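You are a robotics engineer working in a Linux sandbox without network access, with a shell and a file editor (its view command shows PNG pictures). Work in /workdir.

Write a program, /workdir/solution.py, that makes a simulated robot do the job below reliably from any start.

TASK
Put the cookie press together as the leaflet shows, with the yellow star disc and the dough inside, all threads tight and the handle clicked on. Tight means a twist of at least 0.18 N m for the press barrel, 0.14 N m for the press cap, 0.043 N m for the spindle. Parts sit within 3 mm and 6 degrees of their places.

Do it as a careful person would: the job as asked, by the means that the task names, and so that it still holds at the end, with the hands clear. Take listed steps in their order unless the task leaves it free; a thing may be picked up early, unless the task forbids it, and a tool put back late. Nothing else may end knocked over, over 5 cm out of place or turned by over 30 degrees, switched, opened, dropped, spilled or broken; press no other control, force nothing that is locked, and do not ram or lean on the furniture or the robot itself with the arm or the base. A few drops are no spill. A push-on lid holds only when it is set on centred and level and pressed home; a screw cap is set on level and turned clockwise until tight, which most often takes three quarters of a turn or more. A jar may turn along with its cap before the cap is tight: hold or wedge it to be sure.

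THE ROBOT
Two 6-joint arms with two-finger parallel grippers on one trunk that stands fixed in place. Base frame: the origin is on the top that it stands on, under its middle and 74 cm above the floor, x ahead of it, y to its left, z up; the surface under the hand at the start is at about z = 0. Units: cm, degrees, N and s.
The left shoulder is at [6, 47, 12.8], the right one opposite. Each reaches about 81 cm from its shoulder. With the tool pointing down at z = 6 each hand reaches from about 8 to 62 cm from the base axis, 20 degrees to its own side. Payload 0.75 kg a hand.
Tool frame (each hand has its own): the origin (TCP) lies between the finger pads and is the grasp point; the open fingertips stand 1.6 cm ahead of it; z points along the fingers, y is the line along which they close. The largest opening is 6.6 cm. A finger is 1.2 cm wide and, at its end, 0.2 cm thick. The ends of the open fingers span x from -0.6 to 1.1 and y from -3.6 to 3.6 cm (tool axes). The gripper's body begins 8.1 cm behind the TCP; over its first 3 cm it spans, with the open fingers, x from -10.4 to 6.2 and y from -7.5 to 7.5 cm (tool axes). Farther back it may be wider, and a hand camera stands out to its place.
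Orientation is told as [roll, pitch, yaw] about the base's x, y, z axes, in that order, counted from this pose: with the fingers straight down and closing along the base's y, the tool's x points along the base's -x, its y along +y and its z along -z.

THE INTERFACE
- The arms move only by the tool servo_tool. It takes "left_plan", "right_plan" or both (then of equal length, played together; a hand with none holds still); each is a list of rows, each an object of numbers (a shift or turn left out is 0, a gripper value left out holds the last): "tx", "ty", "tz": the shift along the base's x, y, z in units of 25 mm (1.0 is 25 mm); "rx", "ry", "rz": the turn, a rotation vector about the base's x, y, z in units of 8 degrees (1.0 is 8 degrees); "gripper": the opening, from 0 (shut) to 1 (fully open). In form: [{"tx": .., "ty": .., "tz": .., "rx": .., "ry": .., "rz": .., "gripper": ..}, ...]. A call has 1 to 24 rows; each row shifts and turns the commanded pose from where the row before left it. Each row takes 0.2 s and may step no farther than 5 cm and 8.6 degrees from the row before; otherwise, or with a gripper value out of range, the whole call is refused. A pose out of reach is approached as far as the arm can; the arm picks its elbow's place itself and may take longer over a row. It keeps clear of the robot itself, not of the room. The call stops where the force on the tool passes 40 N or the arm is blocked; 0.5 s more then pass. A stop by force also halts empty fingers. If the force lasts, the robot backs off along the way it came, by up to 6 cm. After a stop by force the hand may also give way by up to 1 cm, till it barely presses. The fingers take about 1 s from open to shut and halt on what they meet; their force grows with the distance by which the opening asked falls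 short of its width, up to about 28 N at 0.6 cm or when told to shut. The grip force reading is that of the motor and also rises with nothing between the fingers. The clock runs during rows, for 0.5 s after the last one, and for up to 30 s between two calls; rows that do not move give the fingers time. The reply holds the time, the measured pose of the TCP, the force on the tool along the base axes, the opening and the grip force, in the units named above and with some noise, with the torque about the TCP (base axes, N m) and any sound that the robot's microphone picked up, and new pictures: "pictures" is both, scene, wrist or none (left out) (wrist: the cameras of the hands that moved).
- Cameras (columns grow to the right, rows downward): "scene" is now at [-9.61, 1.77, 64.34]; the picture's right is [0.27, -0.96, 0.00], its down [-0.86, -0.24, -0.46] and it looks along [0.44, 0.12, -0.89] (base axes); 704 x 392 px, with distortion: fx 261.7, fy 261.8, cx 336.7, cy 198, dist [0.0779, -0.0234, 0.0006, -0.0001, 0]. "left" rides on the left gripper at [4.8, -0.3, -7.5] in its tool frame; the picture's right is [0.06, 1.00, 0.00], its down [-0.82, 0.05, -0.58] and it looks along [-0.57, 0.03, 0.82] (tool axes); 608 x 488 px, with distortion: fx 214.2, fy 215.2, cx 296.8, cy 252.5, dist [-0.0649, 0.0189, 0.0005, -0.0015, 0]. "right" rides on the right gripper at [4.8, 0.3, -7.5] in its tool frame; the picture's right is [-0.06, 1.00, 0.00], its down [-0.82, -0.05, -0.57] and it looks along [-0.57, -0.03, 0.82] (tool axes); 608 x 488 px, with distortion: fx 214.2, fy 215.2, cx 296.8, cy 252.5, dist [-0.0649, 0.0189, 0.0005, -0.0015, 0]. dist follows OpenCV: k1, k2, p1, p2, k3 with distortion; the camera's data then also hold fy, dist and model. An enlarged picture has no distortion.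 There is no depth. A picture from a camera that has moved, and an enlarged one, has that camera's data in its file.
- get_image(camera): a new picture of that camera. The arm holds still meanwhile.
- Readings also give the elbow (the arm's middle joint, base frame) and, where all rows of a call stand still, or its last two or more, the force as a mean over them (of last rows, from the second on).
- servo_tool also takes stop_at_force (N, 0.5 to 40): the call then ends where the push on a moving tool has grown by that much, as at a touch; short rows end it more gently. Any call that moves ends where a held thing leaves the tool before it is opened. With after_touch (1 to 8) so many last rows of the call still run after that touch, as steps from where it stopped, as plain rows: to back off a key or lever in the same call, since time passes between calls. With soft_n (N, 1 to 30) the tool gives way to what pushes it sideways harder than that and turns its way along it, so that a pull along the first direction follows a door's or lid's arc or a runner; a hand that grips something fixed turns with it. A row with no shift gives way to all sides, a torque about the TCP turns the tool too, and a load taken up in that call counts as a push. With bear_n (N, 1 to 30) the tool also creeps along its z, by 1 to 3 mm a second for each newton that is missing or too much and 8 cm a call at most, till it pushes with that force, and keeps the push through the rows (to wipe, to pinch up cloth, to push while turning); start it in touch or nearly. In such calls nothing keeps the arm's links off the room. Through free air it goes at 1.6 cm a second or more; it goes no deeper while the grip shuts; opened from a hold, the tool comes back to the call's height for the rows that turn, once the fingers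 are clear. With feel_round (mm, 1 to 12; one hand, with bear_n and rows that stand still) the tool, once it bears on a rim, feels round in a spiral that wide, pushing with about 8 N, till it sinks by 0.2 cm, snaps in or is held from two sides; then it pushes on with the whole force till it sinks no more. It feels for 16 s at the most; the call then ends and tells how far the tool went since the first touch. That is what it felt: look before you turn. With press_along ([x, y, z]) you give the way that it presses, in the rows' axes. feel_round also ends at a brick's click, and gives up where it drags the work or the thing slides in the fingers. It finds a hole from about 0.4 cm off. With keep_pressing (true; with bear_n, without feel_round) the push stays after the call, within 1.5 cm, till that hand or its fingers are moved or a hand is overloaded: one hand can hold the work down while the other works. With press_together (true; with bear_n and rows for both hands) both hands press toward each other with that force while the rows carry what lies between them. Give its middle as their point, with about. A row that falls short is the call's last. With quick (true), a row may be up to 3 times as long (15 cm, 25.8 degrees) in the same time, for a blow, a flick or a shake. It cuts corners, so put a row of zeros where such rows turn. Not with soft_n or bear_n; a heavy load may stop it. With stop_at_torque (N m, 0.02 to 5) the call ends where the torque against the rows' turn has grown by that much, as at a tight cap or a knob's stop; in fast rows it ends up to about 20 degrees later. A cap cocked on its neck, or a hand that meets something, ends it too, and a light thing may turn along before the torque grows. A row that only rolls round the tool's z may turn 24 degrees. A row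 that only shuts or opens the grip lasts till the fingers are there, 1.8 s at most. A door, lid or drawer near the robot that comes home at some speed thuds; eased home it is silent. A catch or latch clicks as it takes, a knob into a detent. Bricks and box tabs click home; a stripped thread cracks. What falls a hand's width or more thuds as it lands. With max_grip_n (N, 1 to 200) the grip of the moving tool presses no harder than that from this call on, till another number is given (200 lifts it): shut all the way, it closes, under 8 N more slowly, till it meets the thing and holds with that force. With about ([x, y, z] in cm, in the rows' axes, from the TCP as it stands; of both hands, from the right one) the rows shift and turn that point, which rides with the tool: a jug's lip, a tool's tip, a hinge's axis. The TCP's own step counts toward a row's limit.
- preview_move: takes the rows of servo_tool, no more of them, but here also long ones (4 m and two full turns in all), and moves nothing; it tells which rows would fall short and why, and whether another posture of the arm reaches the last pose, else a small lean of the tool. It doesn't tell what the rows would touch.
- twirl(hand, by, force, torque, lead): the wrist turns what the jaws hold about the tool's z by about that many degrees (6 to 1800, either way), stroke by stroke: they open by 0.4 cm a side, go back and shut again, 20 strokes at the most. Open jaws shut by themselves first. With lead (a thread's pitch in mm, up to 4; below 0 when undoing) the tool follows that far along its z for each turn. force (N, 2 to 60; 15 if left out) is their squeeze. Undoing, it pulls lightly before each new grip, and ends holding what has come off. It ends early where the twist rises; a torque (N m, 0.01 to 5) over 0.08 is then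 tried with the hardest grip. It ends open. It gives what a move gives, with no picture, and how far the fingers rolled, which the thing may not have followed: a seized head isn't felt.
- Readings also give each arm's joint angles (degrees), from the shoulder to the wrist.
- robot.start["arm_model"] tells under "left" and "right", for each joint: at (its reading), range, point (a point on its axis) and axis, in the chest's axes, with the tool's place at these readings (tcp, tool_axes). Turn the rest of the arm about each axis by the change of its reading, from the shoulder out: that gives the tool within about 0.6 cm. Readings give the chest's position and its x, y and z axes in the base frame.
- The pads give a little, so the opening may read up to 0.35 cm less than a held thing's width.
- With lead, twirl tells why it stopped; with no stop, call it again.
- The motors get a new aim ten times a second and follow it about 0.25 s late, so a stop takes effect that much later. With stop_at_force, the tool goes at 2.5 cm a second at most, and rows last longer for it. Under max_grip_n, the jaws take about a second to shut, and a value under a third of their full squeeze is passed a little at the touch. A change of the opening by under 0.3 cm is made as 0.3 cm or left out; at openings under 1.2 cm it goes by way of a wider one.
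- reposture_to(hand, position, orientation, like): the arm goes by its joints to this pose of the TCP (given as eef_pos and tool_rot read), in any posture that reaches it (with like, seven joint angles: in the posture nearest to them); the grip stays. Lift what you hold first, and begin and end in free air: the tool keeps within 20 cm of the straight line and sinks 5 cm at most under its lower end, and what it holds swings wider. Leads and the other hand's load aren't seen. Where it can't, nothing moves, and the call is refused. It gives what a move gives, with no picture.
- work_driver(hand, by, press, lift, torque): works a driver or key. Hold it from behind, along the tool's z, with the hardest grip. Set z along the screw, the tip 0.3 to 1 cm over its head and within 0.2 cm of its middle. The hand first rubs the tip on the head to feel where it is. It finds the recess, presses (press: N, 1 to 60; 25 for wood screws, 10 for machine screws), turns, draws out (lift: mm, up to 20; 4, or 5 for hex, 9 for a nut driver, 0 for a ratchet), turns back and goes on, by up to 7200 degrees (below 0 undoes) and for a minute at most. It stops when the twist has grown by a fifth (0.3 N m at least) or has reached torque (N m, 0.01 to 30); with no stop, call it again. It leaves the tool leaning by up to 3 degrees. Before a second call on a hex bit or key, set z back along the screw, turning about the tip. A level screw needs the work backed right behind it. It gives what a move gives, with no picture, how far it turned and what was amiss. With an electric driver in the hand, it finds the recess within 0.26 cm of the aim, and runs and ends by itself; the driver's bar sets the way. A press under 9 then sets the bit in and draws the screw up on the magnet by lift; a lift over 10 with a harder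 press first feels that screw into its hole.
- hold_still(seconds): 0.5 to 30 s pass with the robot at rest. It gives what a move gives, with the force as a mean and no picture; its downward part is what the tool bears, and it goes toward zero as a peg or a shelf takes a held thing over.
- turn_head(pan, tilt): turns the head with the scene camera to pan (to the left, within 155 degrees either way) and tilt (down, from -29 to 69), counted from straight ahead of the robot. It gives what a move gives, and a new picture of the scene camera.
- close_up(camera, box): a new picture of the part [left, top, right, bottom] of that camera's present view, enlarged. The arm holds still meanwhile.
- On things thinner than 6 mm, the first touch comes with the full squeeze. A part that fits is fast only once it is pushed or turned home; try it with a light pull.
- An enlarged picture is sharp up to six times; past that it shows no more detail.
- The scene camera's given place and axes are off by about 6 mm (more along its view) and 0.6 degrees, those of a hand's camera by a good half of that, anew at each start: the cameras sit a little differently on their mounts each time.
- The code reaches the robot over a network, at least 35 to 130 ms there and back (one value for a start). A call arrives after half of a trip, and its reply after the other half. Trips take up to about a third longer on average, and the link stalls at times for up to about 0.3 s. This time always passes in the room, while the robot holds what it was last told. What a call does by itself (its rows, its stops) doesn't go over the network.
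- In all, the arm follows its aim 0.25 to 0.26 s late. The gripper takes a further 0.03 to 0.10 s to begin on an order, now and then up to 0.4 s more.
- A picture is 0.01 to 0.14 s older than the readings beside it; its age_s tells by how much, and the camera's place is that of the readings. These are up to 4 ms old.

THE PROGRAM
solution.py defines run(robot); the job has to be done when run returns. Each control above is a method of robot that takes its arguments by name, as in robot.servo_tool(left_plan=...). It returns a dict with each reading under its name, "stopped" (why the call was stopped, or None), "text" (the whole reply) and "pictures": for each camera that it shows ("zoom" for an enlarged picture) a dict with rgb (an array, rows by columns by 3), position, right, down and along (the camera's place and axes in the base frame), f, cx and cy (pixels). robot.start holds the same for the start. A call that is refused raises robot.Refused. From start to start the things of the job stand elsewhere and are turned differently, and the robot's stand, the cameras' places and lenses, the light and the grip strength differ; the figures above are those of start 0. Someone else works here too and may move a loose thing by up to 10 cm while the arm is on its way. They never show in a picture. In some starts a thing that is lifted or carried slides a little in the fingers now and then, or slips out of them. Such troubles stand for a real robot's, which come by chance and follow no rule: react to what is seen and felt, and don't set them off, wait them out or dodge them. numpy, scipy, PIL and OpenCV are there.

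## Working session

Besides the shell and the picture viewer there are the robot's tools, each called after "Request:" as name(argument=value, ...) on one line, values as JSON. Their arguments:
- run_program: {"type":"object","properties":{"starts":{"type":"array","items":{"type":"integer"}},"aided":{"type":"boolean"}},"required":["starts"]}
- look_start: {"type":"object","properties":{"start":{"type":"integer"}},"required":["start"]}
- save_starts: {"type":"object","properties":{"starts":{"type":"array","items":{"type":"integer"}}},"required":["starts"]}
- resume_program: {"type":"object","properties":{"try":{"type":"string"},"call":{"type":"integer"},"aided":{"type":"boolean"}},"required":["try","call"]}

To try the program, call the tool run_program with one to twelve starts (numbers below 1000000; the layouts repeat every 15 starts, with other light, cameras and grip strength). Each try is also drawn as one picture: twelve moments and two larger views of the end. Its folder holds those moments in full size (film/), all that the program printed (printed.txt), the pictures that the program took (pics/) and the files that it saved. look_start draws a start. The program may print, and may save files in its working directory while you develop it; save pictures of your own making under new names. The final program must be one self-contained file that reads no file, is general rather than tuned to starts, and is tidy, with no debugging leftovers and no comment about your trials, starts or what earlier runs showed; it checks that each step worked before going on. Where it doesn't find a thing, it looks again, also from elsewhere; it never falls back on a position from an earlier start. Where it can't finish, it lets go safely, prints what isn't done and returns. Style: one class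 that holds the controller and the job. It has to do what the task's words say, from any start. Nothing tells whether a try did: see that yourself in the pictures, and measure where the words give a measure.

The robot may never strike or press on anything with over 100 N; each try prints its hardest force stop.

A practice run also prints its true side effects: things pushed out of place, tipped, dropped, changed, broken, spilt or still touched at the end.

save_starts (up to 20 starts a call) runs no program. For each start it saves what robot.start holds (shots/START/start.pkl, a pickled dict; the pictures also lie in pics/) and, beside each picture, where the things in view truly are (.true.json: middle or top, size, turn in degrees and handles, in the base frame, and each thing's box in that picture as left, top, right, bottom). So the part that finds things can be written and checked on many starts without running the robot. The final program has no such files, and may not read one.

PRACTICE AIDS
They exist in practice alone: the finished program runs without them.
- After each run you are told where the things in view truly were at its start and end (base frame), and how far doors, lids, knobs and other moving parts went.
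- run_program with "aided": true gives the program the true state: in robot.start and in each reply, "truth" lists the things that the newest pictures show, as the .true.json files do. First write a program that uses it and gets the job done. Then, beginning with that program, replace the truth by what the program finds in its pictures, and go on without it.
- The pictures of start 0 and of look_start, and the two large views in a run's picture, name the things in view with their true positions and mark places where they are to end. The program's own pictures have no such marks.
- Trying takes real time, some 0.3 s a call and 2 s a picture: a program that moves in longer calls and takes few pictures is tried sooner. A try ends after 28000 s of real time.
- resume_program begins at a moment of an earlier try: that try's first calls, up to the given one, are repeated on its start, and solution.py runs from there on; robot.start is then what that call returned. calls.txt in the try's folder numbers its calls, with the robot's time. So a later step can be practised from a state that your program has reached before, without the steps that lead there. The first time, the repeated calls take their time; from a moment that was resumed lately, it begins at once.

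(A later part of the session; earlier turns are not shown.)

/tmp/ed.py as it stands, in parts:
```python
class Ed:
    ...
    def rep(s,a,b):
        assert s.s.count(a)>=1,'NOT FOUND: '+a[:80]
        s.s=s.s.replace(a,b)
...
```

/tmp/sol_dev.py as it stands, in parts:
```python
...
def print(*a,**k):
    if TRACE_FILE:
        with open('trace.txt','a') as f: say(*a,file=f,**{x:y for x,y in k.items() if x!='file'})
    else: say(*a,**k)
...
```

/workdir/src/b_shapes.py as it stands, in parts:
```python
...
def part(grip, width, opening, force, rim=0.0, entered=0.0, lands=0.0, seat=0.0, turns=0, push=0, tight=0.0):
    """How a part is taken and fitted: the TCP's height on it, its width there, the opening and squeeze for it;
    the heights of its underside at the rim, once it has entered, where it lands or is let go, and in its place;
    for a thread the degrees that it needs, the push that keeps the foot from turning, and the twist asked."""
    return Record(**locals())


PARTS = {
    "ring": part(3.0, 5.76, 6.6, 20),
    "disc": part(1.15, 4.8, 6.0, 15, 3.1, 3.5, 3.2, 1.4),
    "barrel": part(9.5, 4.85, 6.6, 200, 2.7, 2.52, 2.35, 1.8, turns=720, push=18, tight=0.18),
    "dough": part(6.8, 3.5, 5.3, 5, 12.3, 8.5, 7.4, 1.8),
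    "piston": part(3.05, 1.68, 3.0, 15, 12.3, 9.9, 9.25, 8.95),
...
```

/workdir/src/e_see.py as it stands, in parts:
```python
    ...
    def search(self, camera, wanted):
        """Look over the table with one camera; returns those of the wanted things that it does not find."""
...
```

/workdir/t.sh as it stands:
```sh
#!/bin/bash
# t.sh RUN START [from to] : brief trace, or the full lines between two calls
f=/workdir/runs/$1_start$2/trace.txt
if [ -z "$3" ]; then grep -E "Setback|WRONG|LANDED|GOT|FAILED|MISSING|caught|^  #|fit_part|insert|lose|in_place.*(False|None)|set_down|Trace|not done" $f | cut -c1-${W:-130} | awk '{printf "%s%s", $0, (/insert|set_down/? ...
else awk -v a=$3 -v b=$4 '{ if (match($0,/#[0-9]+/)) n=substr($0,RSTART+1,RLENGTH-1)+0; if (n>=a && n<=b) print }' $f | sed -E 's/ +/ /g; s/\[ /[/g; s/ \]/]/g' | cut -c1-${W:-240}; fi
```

```bash
cd /workdir && cat src/f_job.py | sed -n 1,330p
```

```text
    # ---- taking stock

    def face(self, pan):
        picture = self.call("turn_head", pan=pan, tilt=69)["pictures"]["scene"]
        self.put(CAMERAS["scene"], camera_pose(picture), [0.6, 0.6, 0.8, 0.6, 0.6, 0.6])
        self.pan = pan

    def survey(self):
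        """Find all that is still loose, and the things to keep clear of; look from elsewhere for what is missing."""
        missing = [name for name in SEARCH_ORDER if not self.rides_on(name, "ring") or name in ("ring", *self.lost)]
        for pan in (0, 35, -35):
            if pan != self.pan:
                self.face(pan)
            missing = self.search("scene", missing)
            if not missing:
                return
        for hand, spot in product(HANDS, LOOKOUTS):
            if any(name in PARTS for name in missing) and self.hover(hand, *spot):
                missing = self.search(hand, missing)
                self.park(hand)
        if any(name in PARTS for name in missing):
            raise Setback("cannot find the " + " or the ".join(missing))

    def hover(self, hand, x, y, roll):
        """Bring the hand above a place on its own side, well clear of everything; tells whether it could."""
        side = np.sign(SHOULDER[hand][1])
        for height in range(20, 33, 3):
            goal = np.r_[solve(hand, pose((x, side * y, height), DOWN))[:5], side * roll]
            if in_range(goal) and self.clearance(hand, goal[None], FULL_OPENING)[0] > 3:
                path = self.route(hand, goal, 3)
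                if path is not None:
                    self.follow(hand, path)
                    return True
        return False

    def calibrate(self, hand):
        """Learn the joints' offsets and the camera's place from views of the table at several wrist rolls."""
        for spot in LOOKOUTS:
            if self.hover(hand, *spot):
                view = self.look(hand)
                self.enlarge(view, TABLE_CORNERS, 2)
                names = [name for name in SEARCH_ORDER[1:] if name in self.frames and name != "barrel"]
                for name in sorted(names, key=lambda name: norm(self.middle(name) - self.tool(hand)[:3, 3])):
                    self.confirm(view, name)
        self.park(hand)

    def see(self, hand, name, *also):
        """Look closely at a thing, and at others with it. One that is missed is sought anew; if that does not help,
        every other attempt goes on by the head camera's finding."""
        found = self.observe(hand, *["ring"] * (self.frames[name].parent == "ring"), *also, name)
        if found[name] is False and (self.setbacks < 4 or self.setbacks % 2):
            self.lost.add(name)
            raise Setback(f"the {name} is not where it was")
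        return found

    # ---- taking and setting down

    def park(self, hand):
        if np.abs(self.joints(hand) - self.parked(hand))[:5].max() > 8:
            self.travel(hand, np.r_[self.parked(hand)[:5], self.joints(hand)[5]], 2)

    def rise(self, hand, height):
        if self.arms[hand].adrift:
            self.anchor(hand)
        self.slide(hand, shifted(self.tool(hand), height * Z), 0.6 if self.held(hand) else 1.2)

    def descents(self, hand, tools, height, touched, load=()):
        """For coming down to each tool pose from a height: the joints on the way, the least gap, and whether it can be done."""
        stages = solve(hand, shifted(tools, np.outer([height, height / 2, 0], Z)[:, None]))
        gaps = self.clearance(hand, stages, self.width(hand), load, touched).min(0)
        return stages, gaps, in_range(stages).all(0) & (np.abs(stages[0] - stages[2]).max(-1) < 40) & (gaps > 0.2)

    def approach(self, hand, tools, costs, height, touched):
        """Bring the hand height above the best of these tool poses that it can come down to; returns that one or None."""
        stages, gaps, possible = self.descents(hand, tools, height, touched, self.load(hand))
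        costs = costs + 2 * np.maximum(2.5 - gaps, 0) + np.abs(stages[0] - self.joints(hand))[:, 5] / 400
        costs += np.maximum(np.abs(stages[2, :, 3]) - 45, 0) / 30
        costs += self.setbacks * self.random.uniform(0, 2, len(costs))
        leeway = np.vstack([circle(0.9, height / 2, 5), circle(-0.9, 0, 5)])
        for k in [k for k in np.argsort(costs) if possible[k]][:60]:
            path = self.route(hand, stages[0, k], onward=solve(hand, shifted(tools[k], leeway)))
            if path is not None:
                self.follow(hand, path)
                return tools[k]
        return None

    def straight_grasps(self, name, T):
        """Tool poses for taking an upright thing at T, with their costs."""
        grip = 1.6 if name == "disc" and T[2, 3] < POST_TOP - 0.4 else self.hold.grip
        leans = [0 * Y, 15 * Y, -15 * Y, 30 * Y, -30 * Y] + [10 * X, -10 * X] * (name == "handle")
        for yaw, lean in product((-10, 0, 10, 170, 180, 190) if name == "handle" else range(0, 360, 10), leans):
            pivot = pose((grip - 1 + norm(lean) / 75) * Z, turn(yaw * Z) @ turn(lean) @ DOWN)
            yield T @ pivot @ pose(-Z), 6 * lean.any() + norm(lean) / 10 + (name == "handle" and yaw % 180 != 0)

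    def righting_grasps(self, name, T):
        """The same for a thing that is not upright. It is taken at a slant, so that leaning the hand the other way turns it
        by a quarter turn; failing that in any way, to be laid down anew. The handle's wings allow little slant."""
        way = T[:3, 0] if name == "handle" else T[:3, 2]
        on_head = way[2] < -0.94
        yaws = FULL_TURN if on_head else (0, 180) if name == "dough" else (0,)
        holds = [(carry(T, self.hold.grip * Z[None])[0], lean, abs(lean - 45) / 8) for lean in (45, 37, 53) if name != "handle"]
        for aside, lean in product((0, -2.4, 2.4) if name in (*LONG, "handle") else (0,), (0, -15, 15, -35, -50)):
            if lean > -20 or name != "handle":
                holds.append((carry(T, SHAPES[name].middle[None])[0] + aside * way, lean, 30 + abs(aside) + abs(lean) / 10))
        for (point, lean, cost), yaw, flip in product(holds, yaws, (0, 180)):
            centre, heading = point + 0.2 * Z, np.degrees(np.arctan2(way[1], way[0])) + yaw
            tool = pose(centre, turn(heading * Z) @ turn(lean * Y) @ turn((180 - flip) * Z) @ DOWN)
            tool = tool if name in ("barrel", "dough") else tool @ pose((-0.25, 0, -1))
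            lowest = carry(tool, FINGER_CORNERS)[:, 2].min() - self.level(name, centre)
            yield shifted(tool, max(0.25 - lowest, 0) * Z), cost + (9 - flip / 20 if on_head else flip / 90)

    def top_of(self, name):
        return max(carry(self.where(other), hull(other))[:, 2].max() for other in (name, *self.riders(name)))

    def reach(self, name):
        """Take hold of a thing with the nearest hand that can; returns that hand."""
        upright = tilt_of(self.where(name)) < 20
        self.hold = (PARTS if upright else ASLANT)[name]
        for top in self.topmost() * (name == "ring"):
            self.hold = Record(**vars(PARTS[top]) | {"grip": PARTS[top].seat + PARTS[top].grip})
        for hand in sorted(HANDS, key=lambda hand: norm(SHOULDER[hand] - self.middle(name))):
            self.park(OTHER[hand])
            if name == "barrel" and not self.barrel_ends_known and not upright:
                self.tell_ends(hand)
            grasps = self.straight_grasps if upright else self.righting_grasps
            tools, costs = map(np.array, zip(*grasps(name, self.where(name))))
            clear = self.top_of(name) + FINGER_TIP + 0.6 - tools[0, 2, 3]
            self.set_fingers(hand, self.hold.opening)
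            grasp = self.approach(hand, tools, costs, clear + 2.5, ("table", *self.riders(name), name))
            if grasp is not None:
                break
        else:
            raise Setback(f"no hand can get at the {name}")
        on_part = inverse(self.where(name)) @ grasp
        self.see(hand, name)
        self.slide(hand, shifted(self.where(name) @ on_part, clear * Z))
        self.see(hand, name)
        self.creep(hand, shifted(self.where(name) @ on_part, clear * Z), within=0.1)
        if not self.creep(hand, self.where(name) @ on_part) and self.tool(hand)[2, 3] > grasp[2, 3] + 0.4:
            raise Setback(f"the fingers came down on something at the {name}")
        self.see(hand, name)
        self.creep(hand, self.where(name) @ on_part)
        self.grip(hand, name)
        return hand

    def take(self, name):
        hand = self.reach(name)
        self.rise(hand, 4 if name == "spindle" else 1.6)
        self.check_hold(hand)
        return hand

    def riders(self, name):
        return [other for other in self.things() if other != name and self.rides_on(other, name)]

    def topmost(self):
        """The part that was last screwed on, if any, as a list."""
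        return [name for name in self.fitted if PARTS[name].turns][-1:]

    def grip(self, hand, name):
        """Close the fingers on a thing, which centres it between them."""
        part = self.hold
        self.set_fingers(hand, part.width - 0.9, part.force)
        for _ in range(4):
            if self.width(hand) > part.width + 0.25:
                self.servo(hand, [{}] * 4)
        if abs(self.width(hand) - part.width) > 0.5:
            self.set_fingers(hand, part.opening)
            self.lost.add(name)
            raise Setback(f"the fingers did not close on the {name}")
        self.attach(name, hand)
        self.dropped = None
        if name == "dough" and self.frames[name].pose[2, 2] > 0:
            self.turn_over(name)
        T = self.frames[name].pose
        if name == "dough":
            T[:3, :3] = T[:3, :3] @ turn(np.degrees(np.arctan2(-T[1, 0], T[1, 1])) * Z)
        endwise = abs(T[1, 2]) > 0.7
        height = part.grip if endwise else -T[:3, 3] @ T[:3, 2]
        self.doubt(name, [0.05, 1, 0.05, 10, 0.7, 10 * (abs(T[2, 2]) < 0.98)])
        self.tie(name, hand, height, -(T[:3, 3] + height * T[:3, 2]) * Y, T[:3, 2] * (Y if endwise else X + Z),
                 [np.inf, 0.04, np.inf, 0.7, np.inf, 0.7 if abs(T[2, 2]) < 0.98 else np.inf])

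    def turn_over(self, name):
        """Swap the two ends of a thing that looks alike at both."""
        frame = self.frames[name]
        before, frame.pose = frame.pose, frame.pose @ pose(SHAPES[name].height * Z, turn(180 * X))
        change = np.eye(len(self.covariance))
        change[self.slots[name], self.slots[name]] = lever(frame.pose[:3, 3] - before[:3, 3])
        self.covariance = change @ self.covariance @ change.T

    def check_hold(self, hand, *also):
        """Make sure that the hand still has its thing, and see how it lies in the fingers."""
        name = self.held(hand)
        if abs(self.width(hand) - self.hold.width) > 0.55:
            raise Setback(f"the {name} has slipped")
        self.doubt(name, [0.03, 0.005, 0.03, 0.1, 0.4, 0.1])
        return self.see(hand, name, *also)

    def still_holds(self, hand, name):
        """Whether a thing is between the fingers at all. If it has slipped far, see how it hangs now."""
        if abs(self.width(hand) - self.hold.width) > 0.55:
            self.set_fingers(hand, 0, self.hold.force)
            self.servo(hand, [{}] * 12)
            self.hold = Record(**vars(self.hold) | {"width": self.width(hand)})
            self.lost.add(name)
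        if name in self.lost and self.width(hand) > 0.35:
            self.lost.remove(name)
            self.frames[name].pose = shifted(self.frames[name].pose, -self.tool(hand)[2, :3])
            self.doubt(name, 1.7 * np.array(self.slack(name)))
            self.observe(hand, name)
        return self.width(hand) > 0.35

    def stands(self, name):
        """Whether a thing is so held that it can be set upright."""
        T = self.frames[name].pose
        return bool(T[2, 2] <= -0.5 and (name != "spindle" or -T[:3, 3] @ T[:3, 2] > 6))

    def placings(self, hand, place):
        """Tool poses, all round, that put the held thing on a place: upright if the hand can lean so far; else a long
        thing on its side, and a short one so nearly upright that it tips over from there."""
        name = self.held(hand)
        T = self.frames[name].pose
        up, middle = T[:3, 2], carry(T, SHAPES[name].middle[None])[0]
        if not self.stands(name):
            aside = 1.45 * Y if name == "handle" else np.tan(np.radians(np.clip(135 - tilt_of(T), 49, 88))) * X
            up = unit((up * up[2] if name in LONG else np.copysign(aside, up)) - Z)
        points = np.vstack([carry(T, hull(name)), *(ball[:3] - (ball[3] + 1) * up for ball in hand_balls(0) if ball[3] > 2)])
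        foot = middle - up * ((middle - points) @ up).max()
        axes = about(Z, np.arange(0, 360, 10)) @ DOWN @ swing(up, -Z)
        return pose(place - axes @ foot, axes)

    def free_spots(self, hand, name):
        """Places with room round them, away from the site and well within the hand's reach, the best first."""
        spots = np.array(list(product(range(4, 42, 2), range(-40, 41, 2), [0.0])))
        reach = norm((spots - SHOULDER[hand])[:, :2])
        room = self.room(spots, self.things(without=hand))
        if self.site is not None:
            room = np.minimum(room, norm(spots - self.site) - 7)
        costs = 3 * np.maximum(8 - room, 0) + norm(spots - self.middle(name)) / 8 + np.maximum(np.abs(reach - 34) - 10, 0)
        return [spots[k] for k in np.argsort(costs) if room[k] > SHAPES[name].solids[0].outer + 1.5]

    def room(self, spots, names):
        """How far spots on the table are from the named things and the robot."""
        probes = spots[:, None] + np.outer([0.3, 2.4], Z)
        others = ROBOT_BODY | {name: self.where(name) for name in names}
        return np.min([distance(name, carry(inverse(T), probes)).min(1) for name, T in others.items()], 0)

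    def set_down(self, hand, places=None):
        """Put the held thing on the first of these places, or of the free ones, that the hand can serve. The spindle
        stands only in its block, and what has to lie is laid so that the hand can take it again at a slant."""
        name = self.held(hand)
        stands = self.stands(name)
        in_block = name == "spindle" and stands
        places = [self.where("block")[:3, 3] + BLOCK_WELL * Z] if in_block else places or self.free_spots(hand, name)
        height, touched = 4 if in_block else 1.6, ("table", "block") if in_block else ("table",)
        for place in places[:36:3] + places[36::25]:
            tools = self.placings(hand, place)
            if name in LONG and not stands:
                slanted = np.array([next(self.righting_grasps(name, T))[0] for T in tools @ self.frames[name].pose])
                _, gaps, possible = self.descents(hand, slanted, 7, touched)
                tools = tools[possible & (gaps > 1)]
            chosen = self.approach(hand, tools, np.zeros(len(tools)), height, touched) if len(tools) else None
            if chosen is not None:
                break
        else:
            raise Setback(f"no place for the {name}")
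        self.observe(hand, *["block"] * in_block, name)
        tools = self.placings(hand, self.where("block")[:3, 3] + BLOCK_WELL * Z if in_block else place)
        chosen = tools[norm(step_between(tools, chosen)).argmin()]
        self.creep(hand, shifted(chosen, (height - 0.8) * Z), within=0.1)
        self.creep(hand, shifted(chosen, -0.1 * Z), 0.25)
        self.bear(hand, 0)
        self.attach(name, None)
        self.set_fingers(hand, self.hold.opening)
        if stands or name in LONG:
            self.settle(name, place[2])
        else:
            self.lost.add(name)
            self.creep(hand, self.tool(hand) @ pose(-2.5 * Z), within=0.3)
        self.withdraw(hand, name)

    def withdraw(self, hand, name):
        """Lift the open fingers clear of a thing."""
        self.creep(hand, shifted(self.tool(hand), 0.8 * Z), within=0.2)
        self.rise(hand, max(self.top_of(name) + FINGER_TIP + 1.6 - self.tool(hand)[2, 3], 0.5))

    def tell_ends(self, hand):
        """Find out which end of the lying barrel is the upper one: there the tube stands out beyond its thread."""
        T = self.where("barrel")
        heading = np.degrees(np.arctan2(T[1, 2], T[0, 2]))
        votes = []
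        self.set_fingers(hand, 0, 5)
        for side, height in product((90, -90), (8.5, 11)):
            axes = turn((heading + side) * Z) @ DOWN
            tool = pose(self.middle("barrel") * [1, 1, 0] + height * Z - 1.5 * axes[:, 0], axes)
            if self.approach(hand, tool[None], np.zeros(1), 0, ()) is not None:
                self.see(hand, "barrel")
                view, T = self.look(hand), self.where("barrel")
                for z in (0.5, 10):
                    self.enlarge(view, carry(T, np.vstack([circle(2.9, z - 1.2, 12), circle(2.9, z + 1.2, 12)])))
                T = inverse(self.where(CAMERAS[hand])) @ T
                votes.append(np.clip(lip(view, T, 10.2, 1) - lip(view, T, 0.2, -1), -0.06, 0.06))
        self.barrel_ends_known = True
        if sum(votes) < 0:
            self.turn_over("barrel")

    # ---- the leaflet's steps

    def choose_site(self):
        """A place for the press that both hands reach at full height, with the fewest parts in the way."""
        spots = np.vstack([self.where("ring")[:3, 3] * [1, 1, 0], *product(range(12, 25), np.arange(-6, 2, 0.5), [0])])
        bend = np.min([solve(hand, pose(spots + height * Z, DOWN))[:, 2] for hand, height in WORK_HEIGHTS.items()], 0)
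        fixed = self.room(spots, [name for name in self.things() if name not in PARTS or name == "spindle"])
        bend[0] += 2.5
        costs = 20 * np.maximum(JOINT_LOW[2] + 4 - bend, 0) - np.minimum(bend, 48) / 10 + 10 * np.maximum(6 - fixed, 0)
        costs += sum(self.crowds(name, spots) for name in PARTS) * (4 if "barrel" in self.fitted else 1)
        costs[0] -= 1 + bool(self.fitted)
        return spots[costs.argmin()]

    def crowds(self, name, spots):
        """Whether a loose part would be in the way of a press at each spot, or hard to take beside it."""
        if name == "spindle" or self.rides_on(name, "ring"):
            return np.zeros(len(spots), bool)
        gap = distance(name, carry(inverse(self.where(name)), spots + Z))
        return gap < (6 if name in ("disc", "barrel") else 8.5)

    def prepare(self):
        """Have the press at a site that suits both hands, with room round it."""
        self.site = self.choose_site()
```

```bash
cd /workdir && cat src/f_job.py | sed -n 330,610p; ls runs/055_start3607 runs/055_start3607/film
```

```text
        self.site = self.choose_site()
        for name in PARTS:
            if self.crowds(name, self.site[None])[0] and "barrel" not in self.fitted:
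                self.set_down(self.take(name))
        if norm((self.where("ring")[:3, 3] - self.site)[:2]) > 0.5:
            self.set_down(self.take("ring"), [self.site])

    def fetch(self, name):
        """Have a part upright and straight in a hand; returns the hand."""
        for _ in range(6):
            hand = self.take(name)
            if self.frames[name].pose[2, 2] < -0.9975 and self.hold is PARTS[name]:
                return hand
            self.set_down(hand)
            if self.lost:
                self.park(hand)
                self.survey()
        raise Setback(f"cannot get a straight hold of the {name}")

    def aim(self, hand, height):
        """The tool pose nearest to the present one that holds the part upright over the press, at a height."""
        T, tool = self.where(self.held(hand)), self.tool(hand)
        return pose(self.where("ring")[:3, 3] + height * Z, swing(T[:3, 2], Z)) @ shifted(tool, -T[:3, 3])

    def insert(self, hand, name):
        """Bring the held part over the press, line it up by eye, and lower it; lift and aim anew if it meets the rim."""
        part = PARTS[name]
        tools = self.placings(hand, self.where("ring")[:3, 3] + (part.rim + 0.2) * Z)
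        costs = np.abs(solve(hand, tools)[:, 5] + 150) / 60 * bool(part.turns)
        if self.approach(hand, tools, costs, 1.3, ("ring", *self.riders("ring"))) is None:
            raise Setback(f"the {hand} hand cannot bring the {name} to the press")
        self.line_up(hand, 0.03, 0.7)
        for doubt, aside in ((0.03, 0), (0.3, 0), (0.1, 0.15), (0.1, -0.15)):
            shift = aside * self.tool(hand)[:3, 0]
            self.line_up(hand, doubt, 0.25, shift)
            bottom = part.lands - 0.4 * bool(part.turns or name == "handle")
            self.creep(hand, shifted(self.aim(hand, bottom), shift), 0.4 if name == "dough" else 0.2)
            if part.turns:
                self.bear(hand, part.push / 3)
            if name == "spindle" or self.height_on_press(name) > part.entered:
                self.doubt(name, [0, 0, 0.3, 0, 1, 0])
                self.check_hold(hand)
            if self.height_on_press(name) < part.entered or self.caught(hand):
                return
        raise Setback(f"the {name} does not go in")

    def caught(self, hand):
        """Lift the held part a little. If the press comes along, its thread has caught after all: set it back, and say so."""
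        landed = self.tool(hand)
        self.creep(hand, shifted(landed, max(1, PARTS[self.held(hand)].rim + 0.7 - self.where(self.held(hand))[2, 3]) * Z))
        self.doubt("ring", [0.15, 0.15, 0.6, 1, 1, 0])
        self.observe(hand, "ring", *self.topmost())
        lifted = self.where("ring")[2, 3] > 0.45
        self.settle("ring")
        if lifted:
            self.creep(hand, shifted(landed, -0.2 * Z), 0.2)
        return lifted

    def line_up(self, hand, doubt, gap, shift=0.0):
        """Look at the held part and the press, and bring the one over the other with a gap."""
        name = self.held(hand)
        self.doubt("ring", [doubt, doubt, 0, 0, 0, 0])
        found = self.check_hold(hand, "ring", *["cap"] * (name == "handle"), *self.topmost())
        if not any(found.get(other) for other in ("ring", *self.fitted)):
            raise Setback("the press is not where it was")
        self.creep(hand, shifted(self.aim(hand, PARTS[name].rim + gap), shift), 0.3)

    def height_on_press(self, name):
        """How high a part's underside is in the press; infinite if it is elsewhere."""
        place = self.where(name)[:3, 3] - self.where("ring")[:3, 3]
        return place[2] if norm(place[:2]) < 2.5 and name != "ring" else np.inf

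    def mount(self, hand, name):
        """Let go of a part that is on the press, which may have slid a little under it."""
        self.bear(hand, 0)
        T = inverse(self.where("ring")) @ self.where(name)
        self.doubt("ring", (0.1 + norm(T[:2, 3])) * np.array([1, 1, 0, 0, 0, 0]))
        height = max(T[2, 3], PARTS[name].seat) if not self.fast else PARTS[name].seat
        self.put(name, pose(height * Z, swing(T[:3, 2], Z) @ T[:3, :3]), SEATED, "ring")
        self.set_fingers(hand, PARTS[name].width + (0.55 if name == "piston" else 2.6))

    def over(self, hand, name, height):
        """The tool pose nearest to the present one that points straight down at a height on a part's axis."""
        axes = self.tool(hand)[:3, :3]
        return pose(carry(self.where(name), height * Z[None])[0], swing(axes[:, 2], -Z) @ axes)

    def roll_back(self, hand, name):
        self.roll(hand, JOINT_LOW[5] + 8 - self.joints(hand)[5])
        found = self.observe(hand, "ring", name)
        if not (found["ring"] or found[name]):
            raise Setback("the press is not where it was")

    def regrip(self, hand, name):
        """Let go of the part on the press, roll the hand back and take the part afresh."""
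        self.mount(hand, name)
        self.rise(hand, 0.8)
        self.roll_back(hand, name)
        self.creep(hand, self.over(hand, name, PARTS[name].grip))
        self.grip(hand, name)

    def plug(self, hand, name):
        """Set the tapering fingers into the barrel's mouth, where they can push and twist without sliding."""
        self.unplug(hand)
        self.withdraw(hand, name)
        self.set_fingers(hand, 1.6)
        self.roll_back(hand, name)
        self.creep(hand, self.over(hand, name, SHAPES[name].height + 1), 1, within=0.1)
        if self.creep(hand, self.over(hand, name, SHAPES[name].height - 3), 0.3):
            raise Setback(f"the fingers do not meet the {name}")
        self.bear(hand, PARTS[name].push)

    def unplug(self, hand):
        if self.width(hand) < 2:
            self.bear(hand, 0)
            self.set_fingers(hand, 0)
            self.doubt("ring", [0.4, 0.4, 0, 0, 0, 0])

    def screw(self, hand, name, wanted, regrip):
        """Turn a part clockwise, stroke by stroke, while a push keeps the foot from turning along, until the twist
        exceeds that of the running thread by what is wanted; tells whether it got there."""
        part, twists = PARTS[name], []
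        while True:
            self.bear(hand, part.push * np.interp(self.turned - part.turns, [-part.turns, -400, 150, 550], [0.5, 1, 1, 1.45]))
            while (stroke := min(JOINT_HIGH[5] - 4 - self.joints(hand)[5], 66 if self.turned < part.turns - 130 else 33)) > 10:
                self.roll(hand, stroke, THREAD_PITCH)
                self.turned += stroke
                twists.append(self.twist(hand))
                self.twists.append(twists[-1])
                excess = np.mean(twists[-2:]) - np.percentile(self.twists, 20)
                if len(twists) > 1 and len(self.twists) > 5 and excess > wanted:
                    print(f"The {name} bears a twist of {excess:.2f} N m after {self.turned:.0f} degrees.")
                    return True
            if self.turned > part.turns + 800:
                return False
            regrip(hand, name)

    def press_home(self, hand):
        """Push ever harder until a snap is heard, or the hand slides; tells whether it was heard."""
        start = self.tool(hand)[2, 3]
        for force in range(8, 33, 3):
            if not self.clicked and self.tool(hand)[2, 3] > start - 0.45:
                self.bear(hand, force)
        return self.clicked

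    def click(self, hand):
        """Press the handle home: as it is held, and failing that with the fingertips on its hub."""
        if not self.press_home(hand):
            self.mount(hand, "handle")
            self.withdraw(hand, "handle")
            self.set_fingers(hand, 0.8)
            self.see(hand, "handle")
            for gap in (0.5, -0.4):
                self.creep(hand, self.over(hand, "handle", SHAPES["handle"].height + FINGER_TIP + gap), 0.25)
            self.press_home(hand)
            self.bear(hand, 0)
        return self.clicked

    def lift_out(self, hand):
        """Take the held part off the press and set it down."""
        name = self.held(hand)
        if self.height_on_press(name) < PARTS[name].rim + 1:
            self.creep(hand, shifted(self.tool(hand), (PARTS[name].rim + 1.3 - self.height_on_press(name)) * Z))
        self.set_down(hand)

    def due(self):
        return next((name for name in STEPS if name not in self.fitted), None)

    def fasten(self, hand, name):
        """Screw or click the held part on. One that misses its thread comes out again; the barrel, then, was on its head."""
        tight = 1.25 * PARTS[name].tight + 0.02
        if name == "handle":
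            self.fast = self.click(hand)
        elif name != "barrel":
            self.fast = self.screw(hand, name, tight, self.regrip)
        elif ((self.turned or self.height_on_press(name) > PARTS[name].seat + 0.25)
              and self.screw(hand, name, tight / 2, self.regrip)):
            self.mount(hand, name)
            self.plug(hand, name)
            self.fast = self.screw(hand, name, tight, self.plug)
            self.unplug(hand)
        if not self.fast and self.held(hand) and name != "handle":
            self.turned = 0
            self.lift_out(hand)
            if name == "barrel":
                self.turn_over(name)
        if not self.fast:
            raise Setback(f"the {name} does not take hold")

    def fit_part(self, name):
        """One step of the leaflet; it goes on where an earlier attempt has left the part."""
        part = PARTS[name]
        if self.rides_on(name, "ring"):
            hand = None if self.fast else self.reach(name)
        else:
            self.turned, self.twists, self.clicked, self.fast = 0, [], False, not (part.turns or name == "handle")
            self.prepare()
            hand = self.fetch(name)
            self.insert(hand, name)
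        if not self.fast:
            self.fasten(hand, name)
        if hand and self.held(hand):
            self.mount(hand, name)
        if not self.in_place(name, hand):
            self.lose(name)
            raise Setback(f"the {name} is not in its place")
        self.fitted.append(name)
        print(f"The {name} is {'clicked on' if name == 'handle' else 'in its place'}.")

    def in_place(self, name, hand):
        """Whether the hand's camera, or else the head's, sees a part in its place in the press."""
        if hand:
            self.withdraw(hand, "ring")
            if self.observe(hand, "ring", name)[name]:
                return True
            self.park(hand)
        return self.observe("scene", "ring", name)[name]

    # ---- the whole job

    def stand_back(self, hand):
        """Get a hand empty and out of the way, with what it held safe on the table or on the press."""
        name = self.held(hand)
        if self.arms[hand].adrift:
            self.anchor(hand)
        if name and not self.still_holds(hand, name):
            self.lose(name)
        elif name and self.height_on_press(name) < PARTS[name].rim and (self.turned or self.fast):
            self.mount(hand, name)
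        elif name:
            self.lift_out(hand)
        for _ in range(12):
            if self.clearance(hand, self.joints(hand)[None], self.width(hand))[0] < 1.2:
                self.rise(hand, 1.5)
        self.park(hand)
        self.anchor(hand)

    def persist(self, step, *arguments):
        """Carry out a step; after a setback, stand back, look over the table again and begin it anew."""
        for self.setbacks in range(ATTEMPTS):
            try:
                for hand in HANDS:
                    self.stand_back(hand)
                self.survey()
                return step(*arguments)
            except TROUBLES as setback:
                print(f"Setback: {setback}.")
        raise Setback("too many setbacks")

    def assemble(self):
        for hand in HANDS:
            self.fold_away(hand)
        for hand in HANDS:
            self.persist(self.calibrate, hand)
        for name in STEPS:
            self.persist(self.fit_part, name)
        for hand in HANDS:
            self.stand_back(hand)

    def give_up(self, reason):
        """Leave the hands empty, lowering a thing where it is if it has no better place, and say what is not done."""
        for hand in HANDS:
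            with suppress(*TROUBLES):
                self.stand_back(hand)
            with suppress(*TROUBLES):
                if name := self.held(hand):
                    self.anchor(hand)
                    self.creep(hand, shifted(self.tool(hand), -self.where(name)[2, 3] * Z))
                    self.attach(name, None)
                    self.set_fingers(hand, FULL_OPENING)
                    self.withdraw(hand, name)
        print(f"Stopped: {reason}. Not fitted: {', '.join(name for name in STEPS if name not in self.fitted) or 'nothing'}.")


def run(robot):
    press = CookiePress(robot)
    try:
        press.assemble()
    except TROUBLES as setback:
        press.give_up(setback)
runs/055_start3607:
calls.txt
film
film.png
pics
printed.txt
solution.py

runs/055_start3607/film:
00_0s.png
01_52s.png
02_93s.png
03_126s.png
04_201s.png
05_268s.png
06_410s.png
07_567s.png
08_659s.png
09_773s.png
10_931s.png
11_1022s.png
```

View /workdir/runs/055_start3607/film.png

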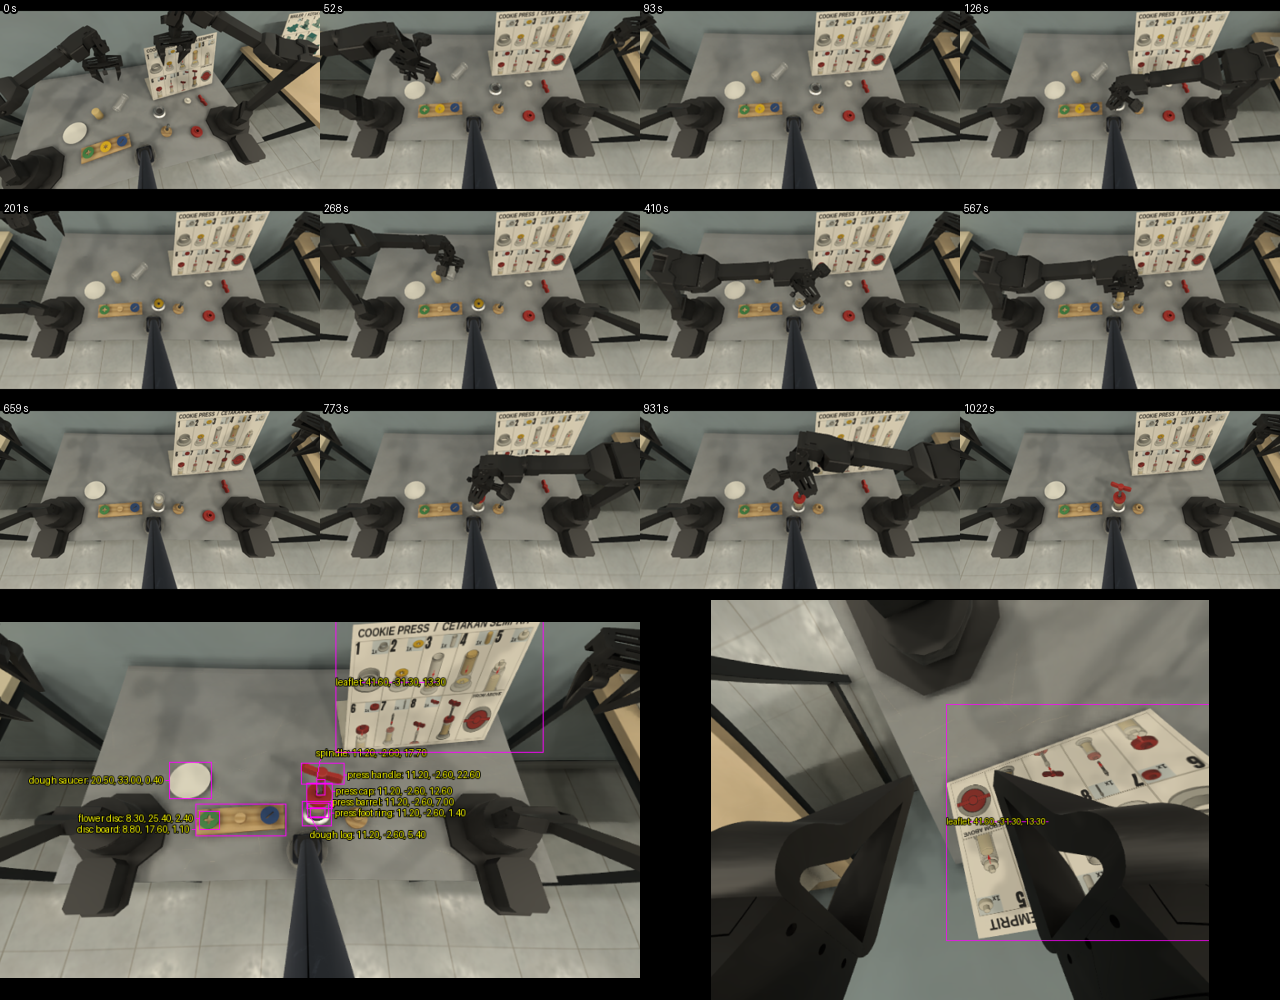

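```bash
cd /workdir && cat runs/055_start3607/printed.txt; cat g.sh; cat dev/sm.py | head -60; grep -n "def twist" -A16 src/*.py; grep -n "def bear" -A30 src/*.py; grep -n "def roll(" -A16 src/*.py
```

```text
The disc is in its place.
The barrel bears a twist of 0.18 N m after 741 degrees.
The barrel bears a twist of 0.26 N m after 807 degrees.
The barrel is in its place.
The dough is in its place.
The piston is in its place.
The cap bears a twist of 0.25 N m after 734 degrees.
The cap is in its place.
The spindle bears a twist of 0.07 N m after 1059 degrees.
The spindle is in its place.
The handle is clicked on.
#!/bin/bash
W=400 ./t.sh $@ | sed -E 's/observe\([a-z]+,/obs(/; s/ (blu|gre|sau|blo|dou|pis)\+//g; s/ j6 -?[0-9]+//; s/ (green disc|blue disc|saucer)\[[^]]*\] tilt 0.0//g' | cut -c1-${C:-200}
import sys,re,glob,numpy as np
for d in sorted(glob.glob('/workdir/runs/%s_start*'%sys.argv[1])):
    tw=[];o=d.split('start')[1]+':'
    for l in open(d+'/trace.txt'):
        if m:=re.search(r'roll\(\w+,(\d+),0\).* F (-?\d+) tw (-?[\d.]+)',l): tw.append((int(m[1]),float(m[3])))
        if m:=re.search(r'fit_part\((\w+)',l):
            if tw: a=np.array(tw); o+=' %s %d deg base %.2f end %s;'%(m[1][:3],a[:,0].sum(),np.percentile(a[:,1],20),a[-3:,1])
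            tw=[]
        if 'heard' in l: o+=' [%s]'%re.sub(r' servo_tool: heard:','',l.strip())[:30]
        if 'Setback' in l or 'Trace' in l or 'WRONG' in l or 'caught' in l: o+='\n   '+l.strip()[:110]+' '
    print(o)
src/d_motion.py:77:    def twist(self, hand):
src/d_motion.py-78-        """The torque with which the hand turns clockwise: the mean of the reading and of what the wrist's lag tells."""
src/d_motion.py-79-        lag = np.radians(self.arms[hand].command[5] - self.reading(hand)[5])
src/d_motion.py-80-        return (JOINT_STIFFNESS[5] * lag - self.tool(hand)[:3, 2] @ self.last[hand + "_wrist_torque"]) / 2
src/d_motion.py-81-
src/d_motion.py-82-    # ---- moving a soft arm
src/d_motion.py-83-
src/d_motion.py-84-    def servo(self, hand, rows, **options):
src/d_motion.py-85-        arm = self.arms[hand]
src/d_motion.py-86-        for first in range(0, len(rows), 24):
src/d_motion.py-87-            reply = self.call("servo_tool", **{hand + "_plan": rows[first:first + 24]}, **options)
src/d_motion.py-88-            if reply["stopped"] or "out of reach" in reply["text"]:
src/d_motion.py-89-                arm.command, arm.adrift = self.reading(hand), True
src/d_motion.py-90-                if "left the tool" in reply["text"] and self.held(hand):
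src/d_motion.py-91-                    self.lose(self.held(hand))
src/d_motion.py-92-                raise Setback(reply["stopped"] or f"the {hand} hand fell short")
src/d_motion.py-93-
src/d_motion.py:193:    def bear(self, hand, force):
src/d_motion.py-194-        """Push straight down with this force from where the hand is, by the give of its joints."""
src/d_motion.py-195-        arm, q = self.arms[hand], self.reading(hand)
src/d_motion.py-196-        torques = np.degrees(jacobian(hand, q)[2]) / 100 * -force
src/d_motion.py-197-        give = 0.8 * np.degrees(torques / JOINT_STIFFNESS)          # the push unloads the gears, so their friction falls
src/d_motion.py-198-        goal = np.r_[(q + give + self.lead(hand, q, np.clip(give / 0.3, -1, 1)))[:5], arm.command[5]]
src/d_motion.py-199-        self.drive(hand, np.linspace(arm.command, goal, int(np.abs(goal - arm.command).max() / 0.7) + 2)[1:], rest=2)
src/d_motion.py-200-
src/d_motion.py-201-    def roll(self, hand, degrees, pitch=0.0):
src/d_motion.py-202-        """Turn the wrist, clockwise if positive, and sink by pitch for each turn."""
src/d_motion.py-203-        arm = self.arms[hand]
src/d_motion.py-204-        change = np.linalg.solve(jacobian(hand, self.joints(hand)), np.r_[-pitch * degrees / 360 * Z, 0, 0, 0])
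src/d_motion.py-205-        change[5] += degrees
src/d_motion.py-206-        self.drive(hand, np.linspace(arm.command, arm.command + change, int(abs(degrees) / 8.3) + 2)[1:])
src/d_motion.py-207-
src/d_motion.py-208-    def set_fingers(self, hand, width, force=200):
src/d_motion.py-209-        self.servo(hand, [{"gripper": min(width / FULL_OPENING, 1)}, {}], max_grip_n=force)
src/d_motion.py-210-
src/d_motion.py-211-    # ---- keeping clear
src/d_motion.py-212-
src/d_motion.py-213-    def clearance(self, hand, q, width, load=(), touched=()):
src/d_motion.py-214-        """Least gap between the arm, at joints q (n, 6), and the room.
src/d_motion.py-215-
src/d_motion.py-216-        load: what it holds, as (name, pose in the tool); touched: what the fingers and the load may touch."""
src/d_motion.py-217-        middles, radii = arm_balls(hand, q, width)
src/d_motion.py-218-        radii = radii + 0.7 * (radii > 2)
src/d_motion.py-219-        for name, T in load:
src/d_motion.py-220-            points = carry(forward(hand, q), carry(T, hull(name)))
src/d_motion.py-221-            middles, radii = np.concatenate([middles, points], -2), np.append(radii, np.zeros(points.shape[-2]))
src/d_motion.py-222-        gaps = {name: distance(name, carry(inverse(T), middles)) for name, T in (ROBOT_BODY | self.things(hand)).items()}
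src/d_motion.py-223-        gaps["table"] = middles[..., 2]
src/d_motion.py:201:    def roll(self, hand, degrees, pitch=0.0):
src/d_motion.py-202-        """Turn the wrist, clockwise if positive, and sink by pitch for each turn."""
src/d_motion.py-203-        arm = self.arms[hand]
src/d_motion.py-204-        change = np.linalg.solve(jacobian(hand, self.joints(hand)), np.r_[-pitch * degrees / 360 * Z, 0, 0, 0])
src/d_motion.py-205-        change[5] += degrees
src/d_motion.py-206-        self.drive(hand, np.linspace(arm.command, arm.command + change, int(abs(degrees) / 8.3) + 2)[1:])
src/d_motion.py-207-
src/d_motion.py-208-    def set_fingers(self, hand, width, force=200):
src/d_motion.py-209-        self.servo(hand, [{"gripper": min(width / FULL_OPENING, 1)}, {}], max_grip_n=force)
src/d_motion.py-210-
src/d_motion.py-211-    # ---- keeping clear
src/d_motion.py-212-
src/d_motion.py-213-    def clearance(self, hand, q, width, load=(), touched=()):
src/d_motion.py-214-        """Least gap between the arm, at joints q (n, 6), and the room.
src/d_motion.py-215-
src/d_motion.py-216-        load: what it holds, as (name, pose in the tool); touched: what the fingers and the load may touch."""
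src/d_motion.py-217-        middles, radii = arm_balls(hand, q, width)
```

```bash
cd /workdir && cat > /tmp/sp.py <<'E'
import sys,re,glob,numpy as np
for d in sorted(glob.glob('/workdir/runs/05[0-4]_start*')+glob.glob('/workdir/runs/04[0-9]_start*')):
    try: L=open(d+'/trace.txt').read().splitlines()
    except: continue
    tw=[]
    for l in L:
        if m:=re.search(r'roll\(\w+,(-?\d+)(,0)?\).* F (-?\d+) tw (-?[\d.]+)',l):
            tw.append((int(m[1]),float(m[4])))
        if m:=re.search(r'fit_part\((\w+)',l):
            if tw and m[1]=='spindle':
                print(d[-11:], sum(a for a,b in tw if a>0), ' '.join('|' if a<0 else '%d'%round(b*100) for a,b in tw))
            tw=[]
E
python3 /tmp/sp.py
```

```text
/042_start5 1124 10 12 9 10 7 | 7 12 13 9 11 | 7 7 10 9 8 | 4 5 4 17 19
/043_start3 1382 3 0 6 2 5 | 1 -4 -3 -2 2 | 2 0 -3 -1 -2 | -2 1 -2 -5 -1 -5 -1 1 5 0 | -3 10 8
046_start31 1093 6 5 7 6 1 | 7 4 3 3 7 | 6 5 3 4 2 | 5 3 14 16
046_start34 1209 6 3 7 5 | 9 7 6 7 9 | 5 8 7 6 6 | 5 3 7 6 5 7 14 15
046_start38 1090 5 4 6 6 5 | 2 5 2 3 4 | 1 1 4 0 0 | 4 -3 5 18
053_start45 1091 2 5 8 4 6 | 7 4 4 4 5 | 5 2 2 6 2 | 2 2 2 24
053_start47 1096 5 2 5 3 5 | 1 5 0 4 3 | 4 5 2 3 1 | 2 2 7 11
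053_start48 1122 7 5 6 6 4 | 4 6 6 6 7 | 3 1 4 3 3 | 3 4 1 14 25
053_start50 1091 7 6 3 2 3 | 3 5 2 3 2 | 5 4 2 4 4 | 8 5 11 17
053_start51 1127 3 5 7 3 2 | 3 5 2 0 2 | 3 3 4 3 3 | 4 4 9 6 16
053_start52 1092 2 6 3 4 1 | 6 4 2 4 2 | 3 -3 0 1 1 | -1 -3 8 13
054_start54 1090 10 5 7 8 6 | 7 9 7 12 9 | 6 8 11 8 6 | 10 9 18 14
054_start55 1117 4 5 5 3 0 | 5 5 2 2 0 | 0 5 4 2 1 | 1 4 4 9 23
054_start56 1094 5 7 6 2 5 | 6 7 8 8 8 | 6 6 6 10 8 | 7 7 10 21
054_start57 1127 4 4 5 5 0 | 3 4 2 5 5 | 1 4 2 1 -3 | 0 1 2 11 13
054_start58 1417 4 5 5 6 6 | 6 5 5 3 6 | 6 5 6 5 3 | 1 1 1 -2 1 0 2 -1 2 0 | 0 0 7 16
054_start59 1091 7 6 5 4 2 | 7 4 4 6 8 | 6 8 5 5 1 | 8 5 10 18
```

```bash
cd /workdir/dev && python3 - <<'E'
from ed import Ed
with Ed('src/f_job.py') as e:
    e.rep('''        exceeds that of the running thread by what is wanted; tells whether it got there."""''',
          '''        exceeds that of the running thread by what is wanted, or by more if that comes early; tells whether it got there."""''')
    e.rep('''len(self.twists) > 5 and excess > wanted:''', '''len(self.twists) > 5 and excess > wanted + TWIST_NOISE * (self.turned < part.turns - 65):''')
    e.rep('''tight = 1.25 * PARTS[name].tight + 0.02''', '''tight = 1.15 * PARTS[name].tight + TWIST_NOISE''')
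E
cd ..; sed -n 1,75p src/a_base.py; sed -n 90,135p src/b_shapes.py
```

```text
"""Put the cookie press together: foot ring, star disc, barrel, dough, piston, cap, spindle, handle.

Units are cm, degrees and N. A pose is a 4x4 matrix. Joints are counted the same way on both arms
(waist, shoulder, elbow, forearm roll, wrist pitch, wrist roll); a growing wrist roll is clockwise
seen from above when the fingers point down.
"""
from contextlib import suppress
from functools import cache, partial
from itertools import pairwise, product
from operator import itemgetter
from types import SimpleNamespace as Record

import cv2
import numpy as np
from scipy.spatial.transform import Rotation

# ---------------------------------------------------------------- geometry

X, Y, Z = np.eye(3)
DOWN = np.diag([-1.0, 1.0, -1.0])


def norm(v):
    return np.linalg.norm(v, axis=-1)


def unit(v):
    return v / (norm(v)[..., None] + 1e-12)


def turn(vector):
    return Rotation.from_rotvec(vector, degrees=True).as_matrix()


def turn_of(matrix):
    return Rotation.from_matrix(matrix).as_rotvec(degrees=True)


def pose(place=(0, 0, 0), axes=np.eye(3)):
    place, axes = np.asarray(place, float), np.asarray(axes)
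    result = np.zeros(np.broadcast_shapes(place.shape[:-1], axes.shape[:-2]) + (4, 4))
    result[..., :3, :3], result[..., :3, 3], result[..., 3, 3] = axes, place, 1
    return result


def inverse(T):
    back = np.swapaxes(T[..., :3, :3], -1, -2)
    return pose(-(back @ T[..., :3, 3:])[..., 0], back)


def carry(T, points):
    """Points (..., n, 3) taken through the poses T."""
    return points @ np.swapaxes(T[..., :3, :3], -1, -2) + T[..., None, :3, 3]


def moved(T, step):
    """T shifted by step[:3] and turned about its own origin by step[3:]."""
    return pose(T[..., :3, 3] + step[..., :3], turn(step[..., 3:]) @ T[..., :3, :3])


def step_between(A, B):
    turned = turn_of(B[..., :3, :3] @ np.swapaxes(A[..., :3, :3], -1, -2))
    return np.concatenate([B[..., :3, 3] - A[..., :3, 3], turned], -1)


def shifted(T, shift):
    return pose(T[..., :3, 3] + shift, T[..., :3, :3])


def about(axis, degrees):
    return turn(np.multiply.outer(degrees, axis).reshape(-1, 3)).reshape(np.shape(degrees) + (3, 3))


def swing(a, b):
    """The least turn that takes the direction a to b."""
THREAD_PITCH = 0.3
POST_TOP, SAUCER_WELL, BLOCK_WELL = 2.2, 0.6, 0.8
TABLE_CORNERS = np.array([(-10, -44, 0), (-10, 42, 0), (44, 42, 5), (44, -48, 5)])
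TABLE_CELLS = [np.array([x, y, 2.0]) for x in range(-8, 57, 8) for y in range(-52, 53, 8)]


def part(grip, width, opening, force, rim=0.0, entered=0.0, lands=0.0, seat=0.0, turns=0, push=0, tight=0.0):
    """How a part is taken and fitted: the TCP's height on it, its width there, the opening and squeeze for it;
    the heights of its underside at the rim, once it has entered, where it lands or is let go, and in its place;
    for a thread the degrees that it needs, the push that keeps the foot from turning, and the twist asked."""
    return Record(**locals())


PARTS = {
    "ring": part(3.0, 5.76, 6.6, 20),
    "disc": part(1.15, 4.8, 6.0, 15, 3.1, 3.5, 3.2, 1.4),
    "barrel": part(9.5, 4.85, 6.6, 200, 2.7, 2.52, 2.35, 1.8, turns=720, push=18, tight=0.18),
    "dough": part(6.8, 3.5, 5.3, 5, 12.3, 8.5, 7.4, 1.8),
    "piston": part(3.05, 1.68, 3.0, 15, 12.3, 9.9, 9.25, 8.95),
    "cap": part(3.4, 2.2, 3.8, 200, 12.3, 12.08, 11.9, 11.3, turns=720, push=20, tight=0.14),
    "spindle": part(8.6, 1.48, 3.0, 200, 13.9, 13.8, 13.5, 12.6, turns=1080, push=7, tight=0.043),
    "handle": part(2.6, 2.1, 3.6, 200, 22.6, 22.05, 21.55, 21.45),
}
# How a part is taken that does not stand upright; here grip is the point of its axis that comes between the pads.
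ASLANT = {"ring": part(2.0, 5.76, 6.6, 20), "disc": part(0.2, 4.8, 6.4, 15), "barrel": part(5.25, 4.8, 6.6, 200),
          "dough": part(3.6, 3.5, 5.3, 5), "piston": part(0.7, 4.1, 6.0, 15), "cap": part(0.95, 5.7, 6.6, 20),
          "spindle": part(7.8, 1.4, 3.4, 200), "handle": part(1.15, 2.15, 3.4, 200)}
LONG = ("barrel", "dough", "spindle")


def distance(name, points):
    """Signed distance of points, given in a thing's own frame, from its surface."""
    x, y, z = np.moveaxis(points / SHAPES[name].stretch, -1, 0)
    radial, nearest = np.hypot(x, y), np.inf
    for s in SHAPES[name].solids:
        drawn_in, slant = s.taper * (np.clip(z, s.bottom, s.top) - s.bottom), np.hypot(1, s.taper)
        if s.round:
            side = np.maximum((radial - s.outer + drawn_in) / slant, s.inner - radial if s.inner else -np.inf)
        else:
            side = np.maximum(np.abs(x) - s.outer, (np.abs(y) - s.inner + drawn_in) / slant)
        end = np.maximum(s.bottom - z, z - s.top)
        outside = np.hypot(np.maximum(side, 0), np.maximum(end, 0))
        nearest = np.minimum(nearest, outside + np.minimum(np.maximum(side, end), 0))
    return nearest
```

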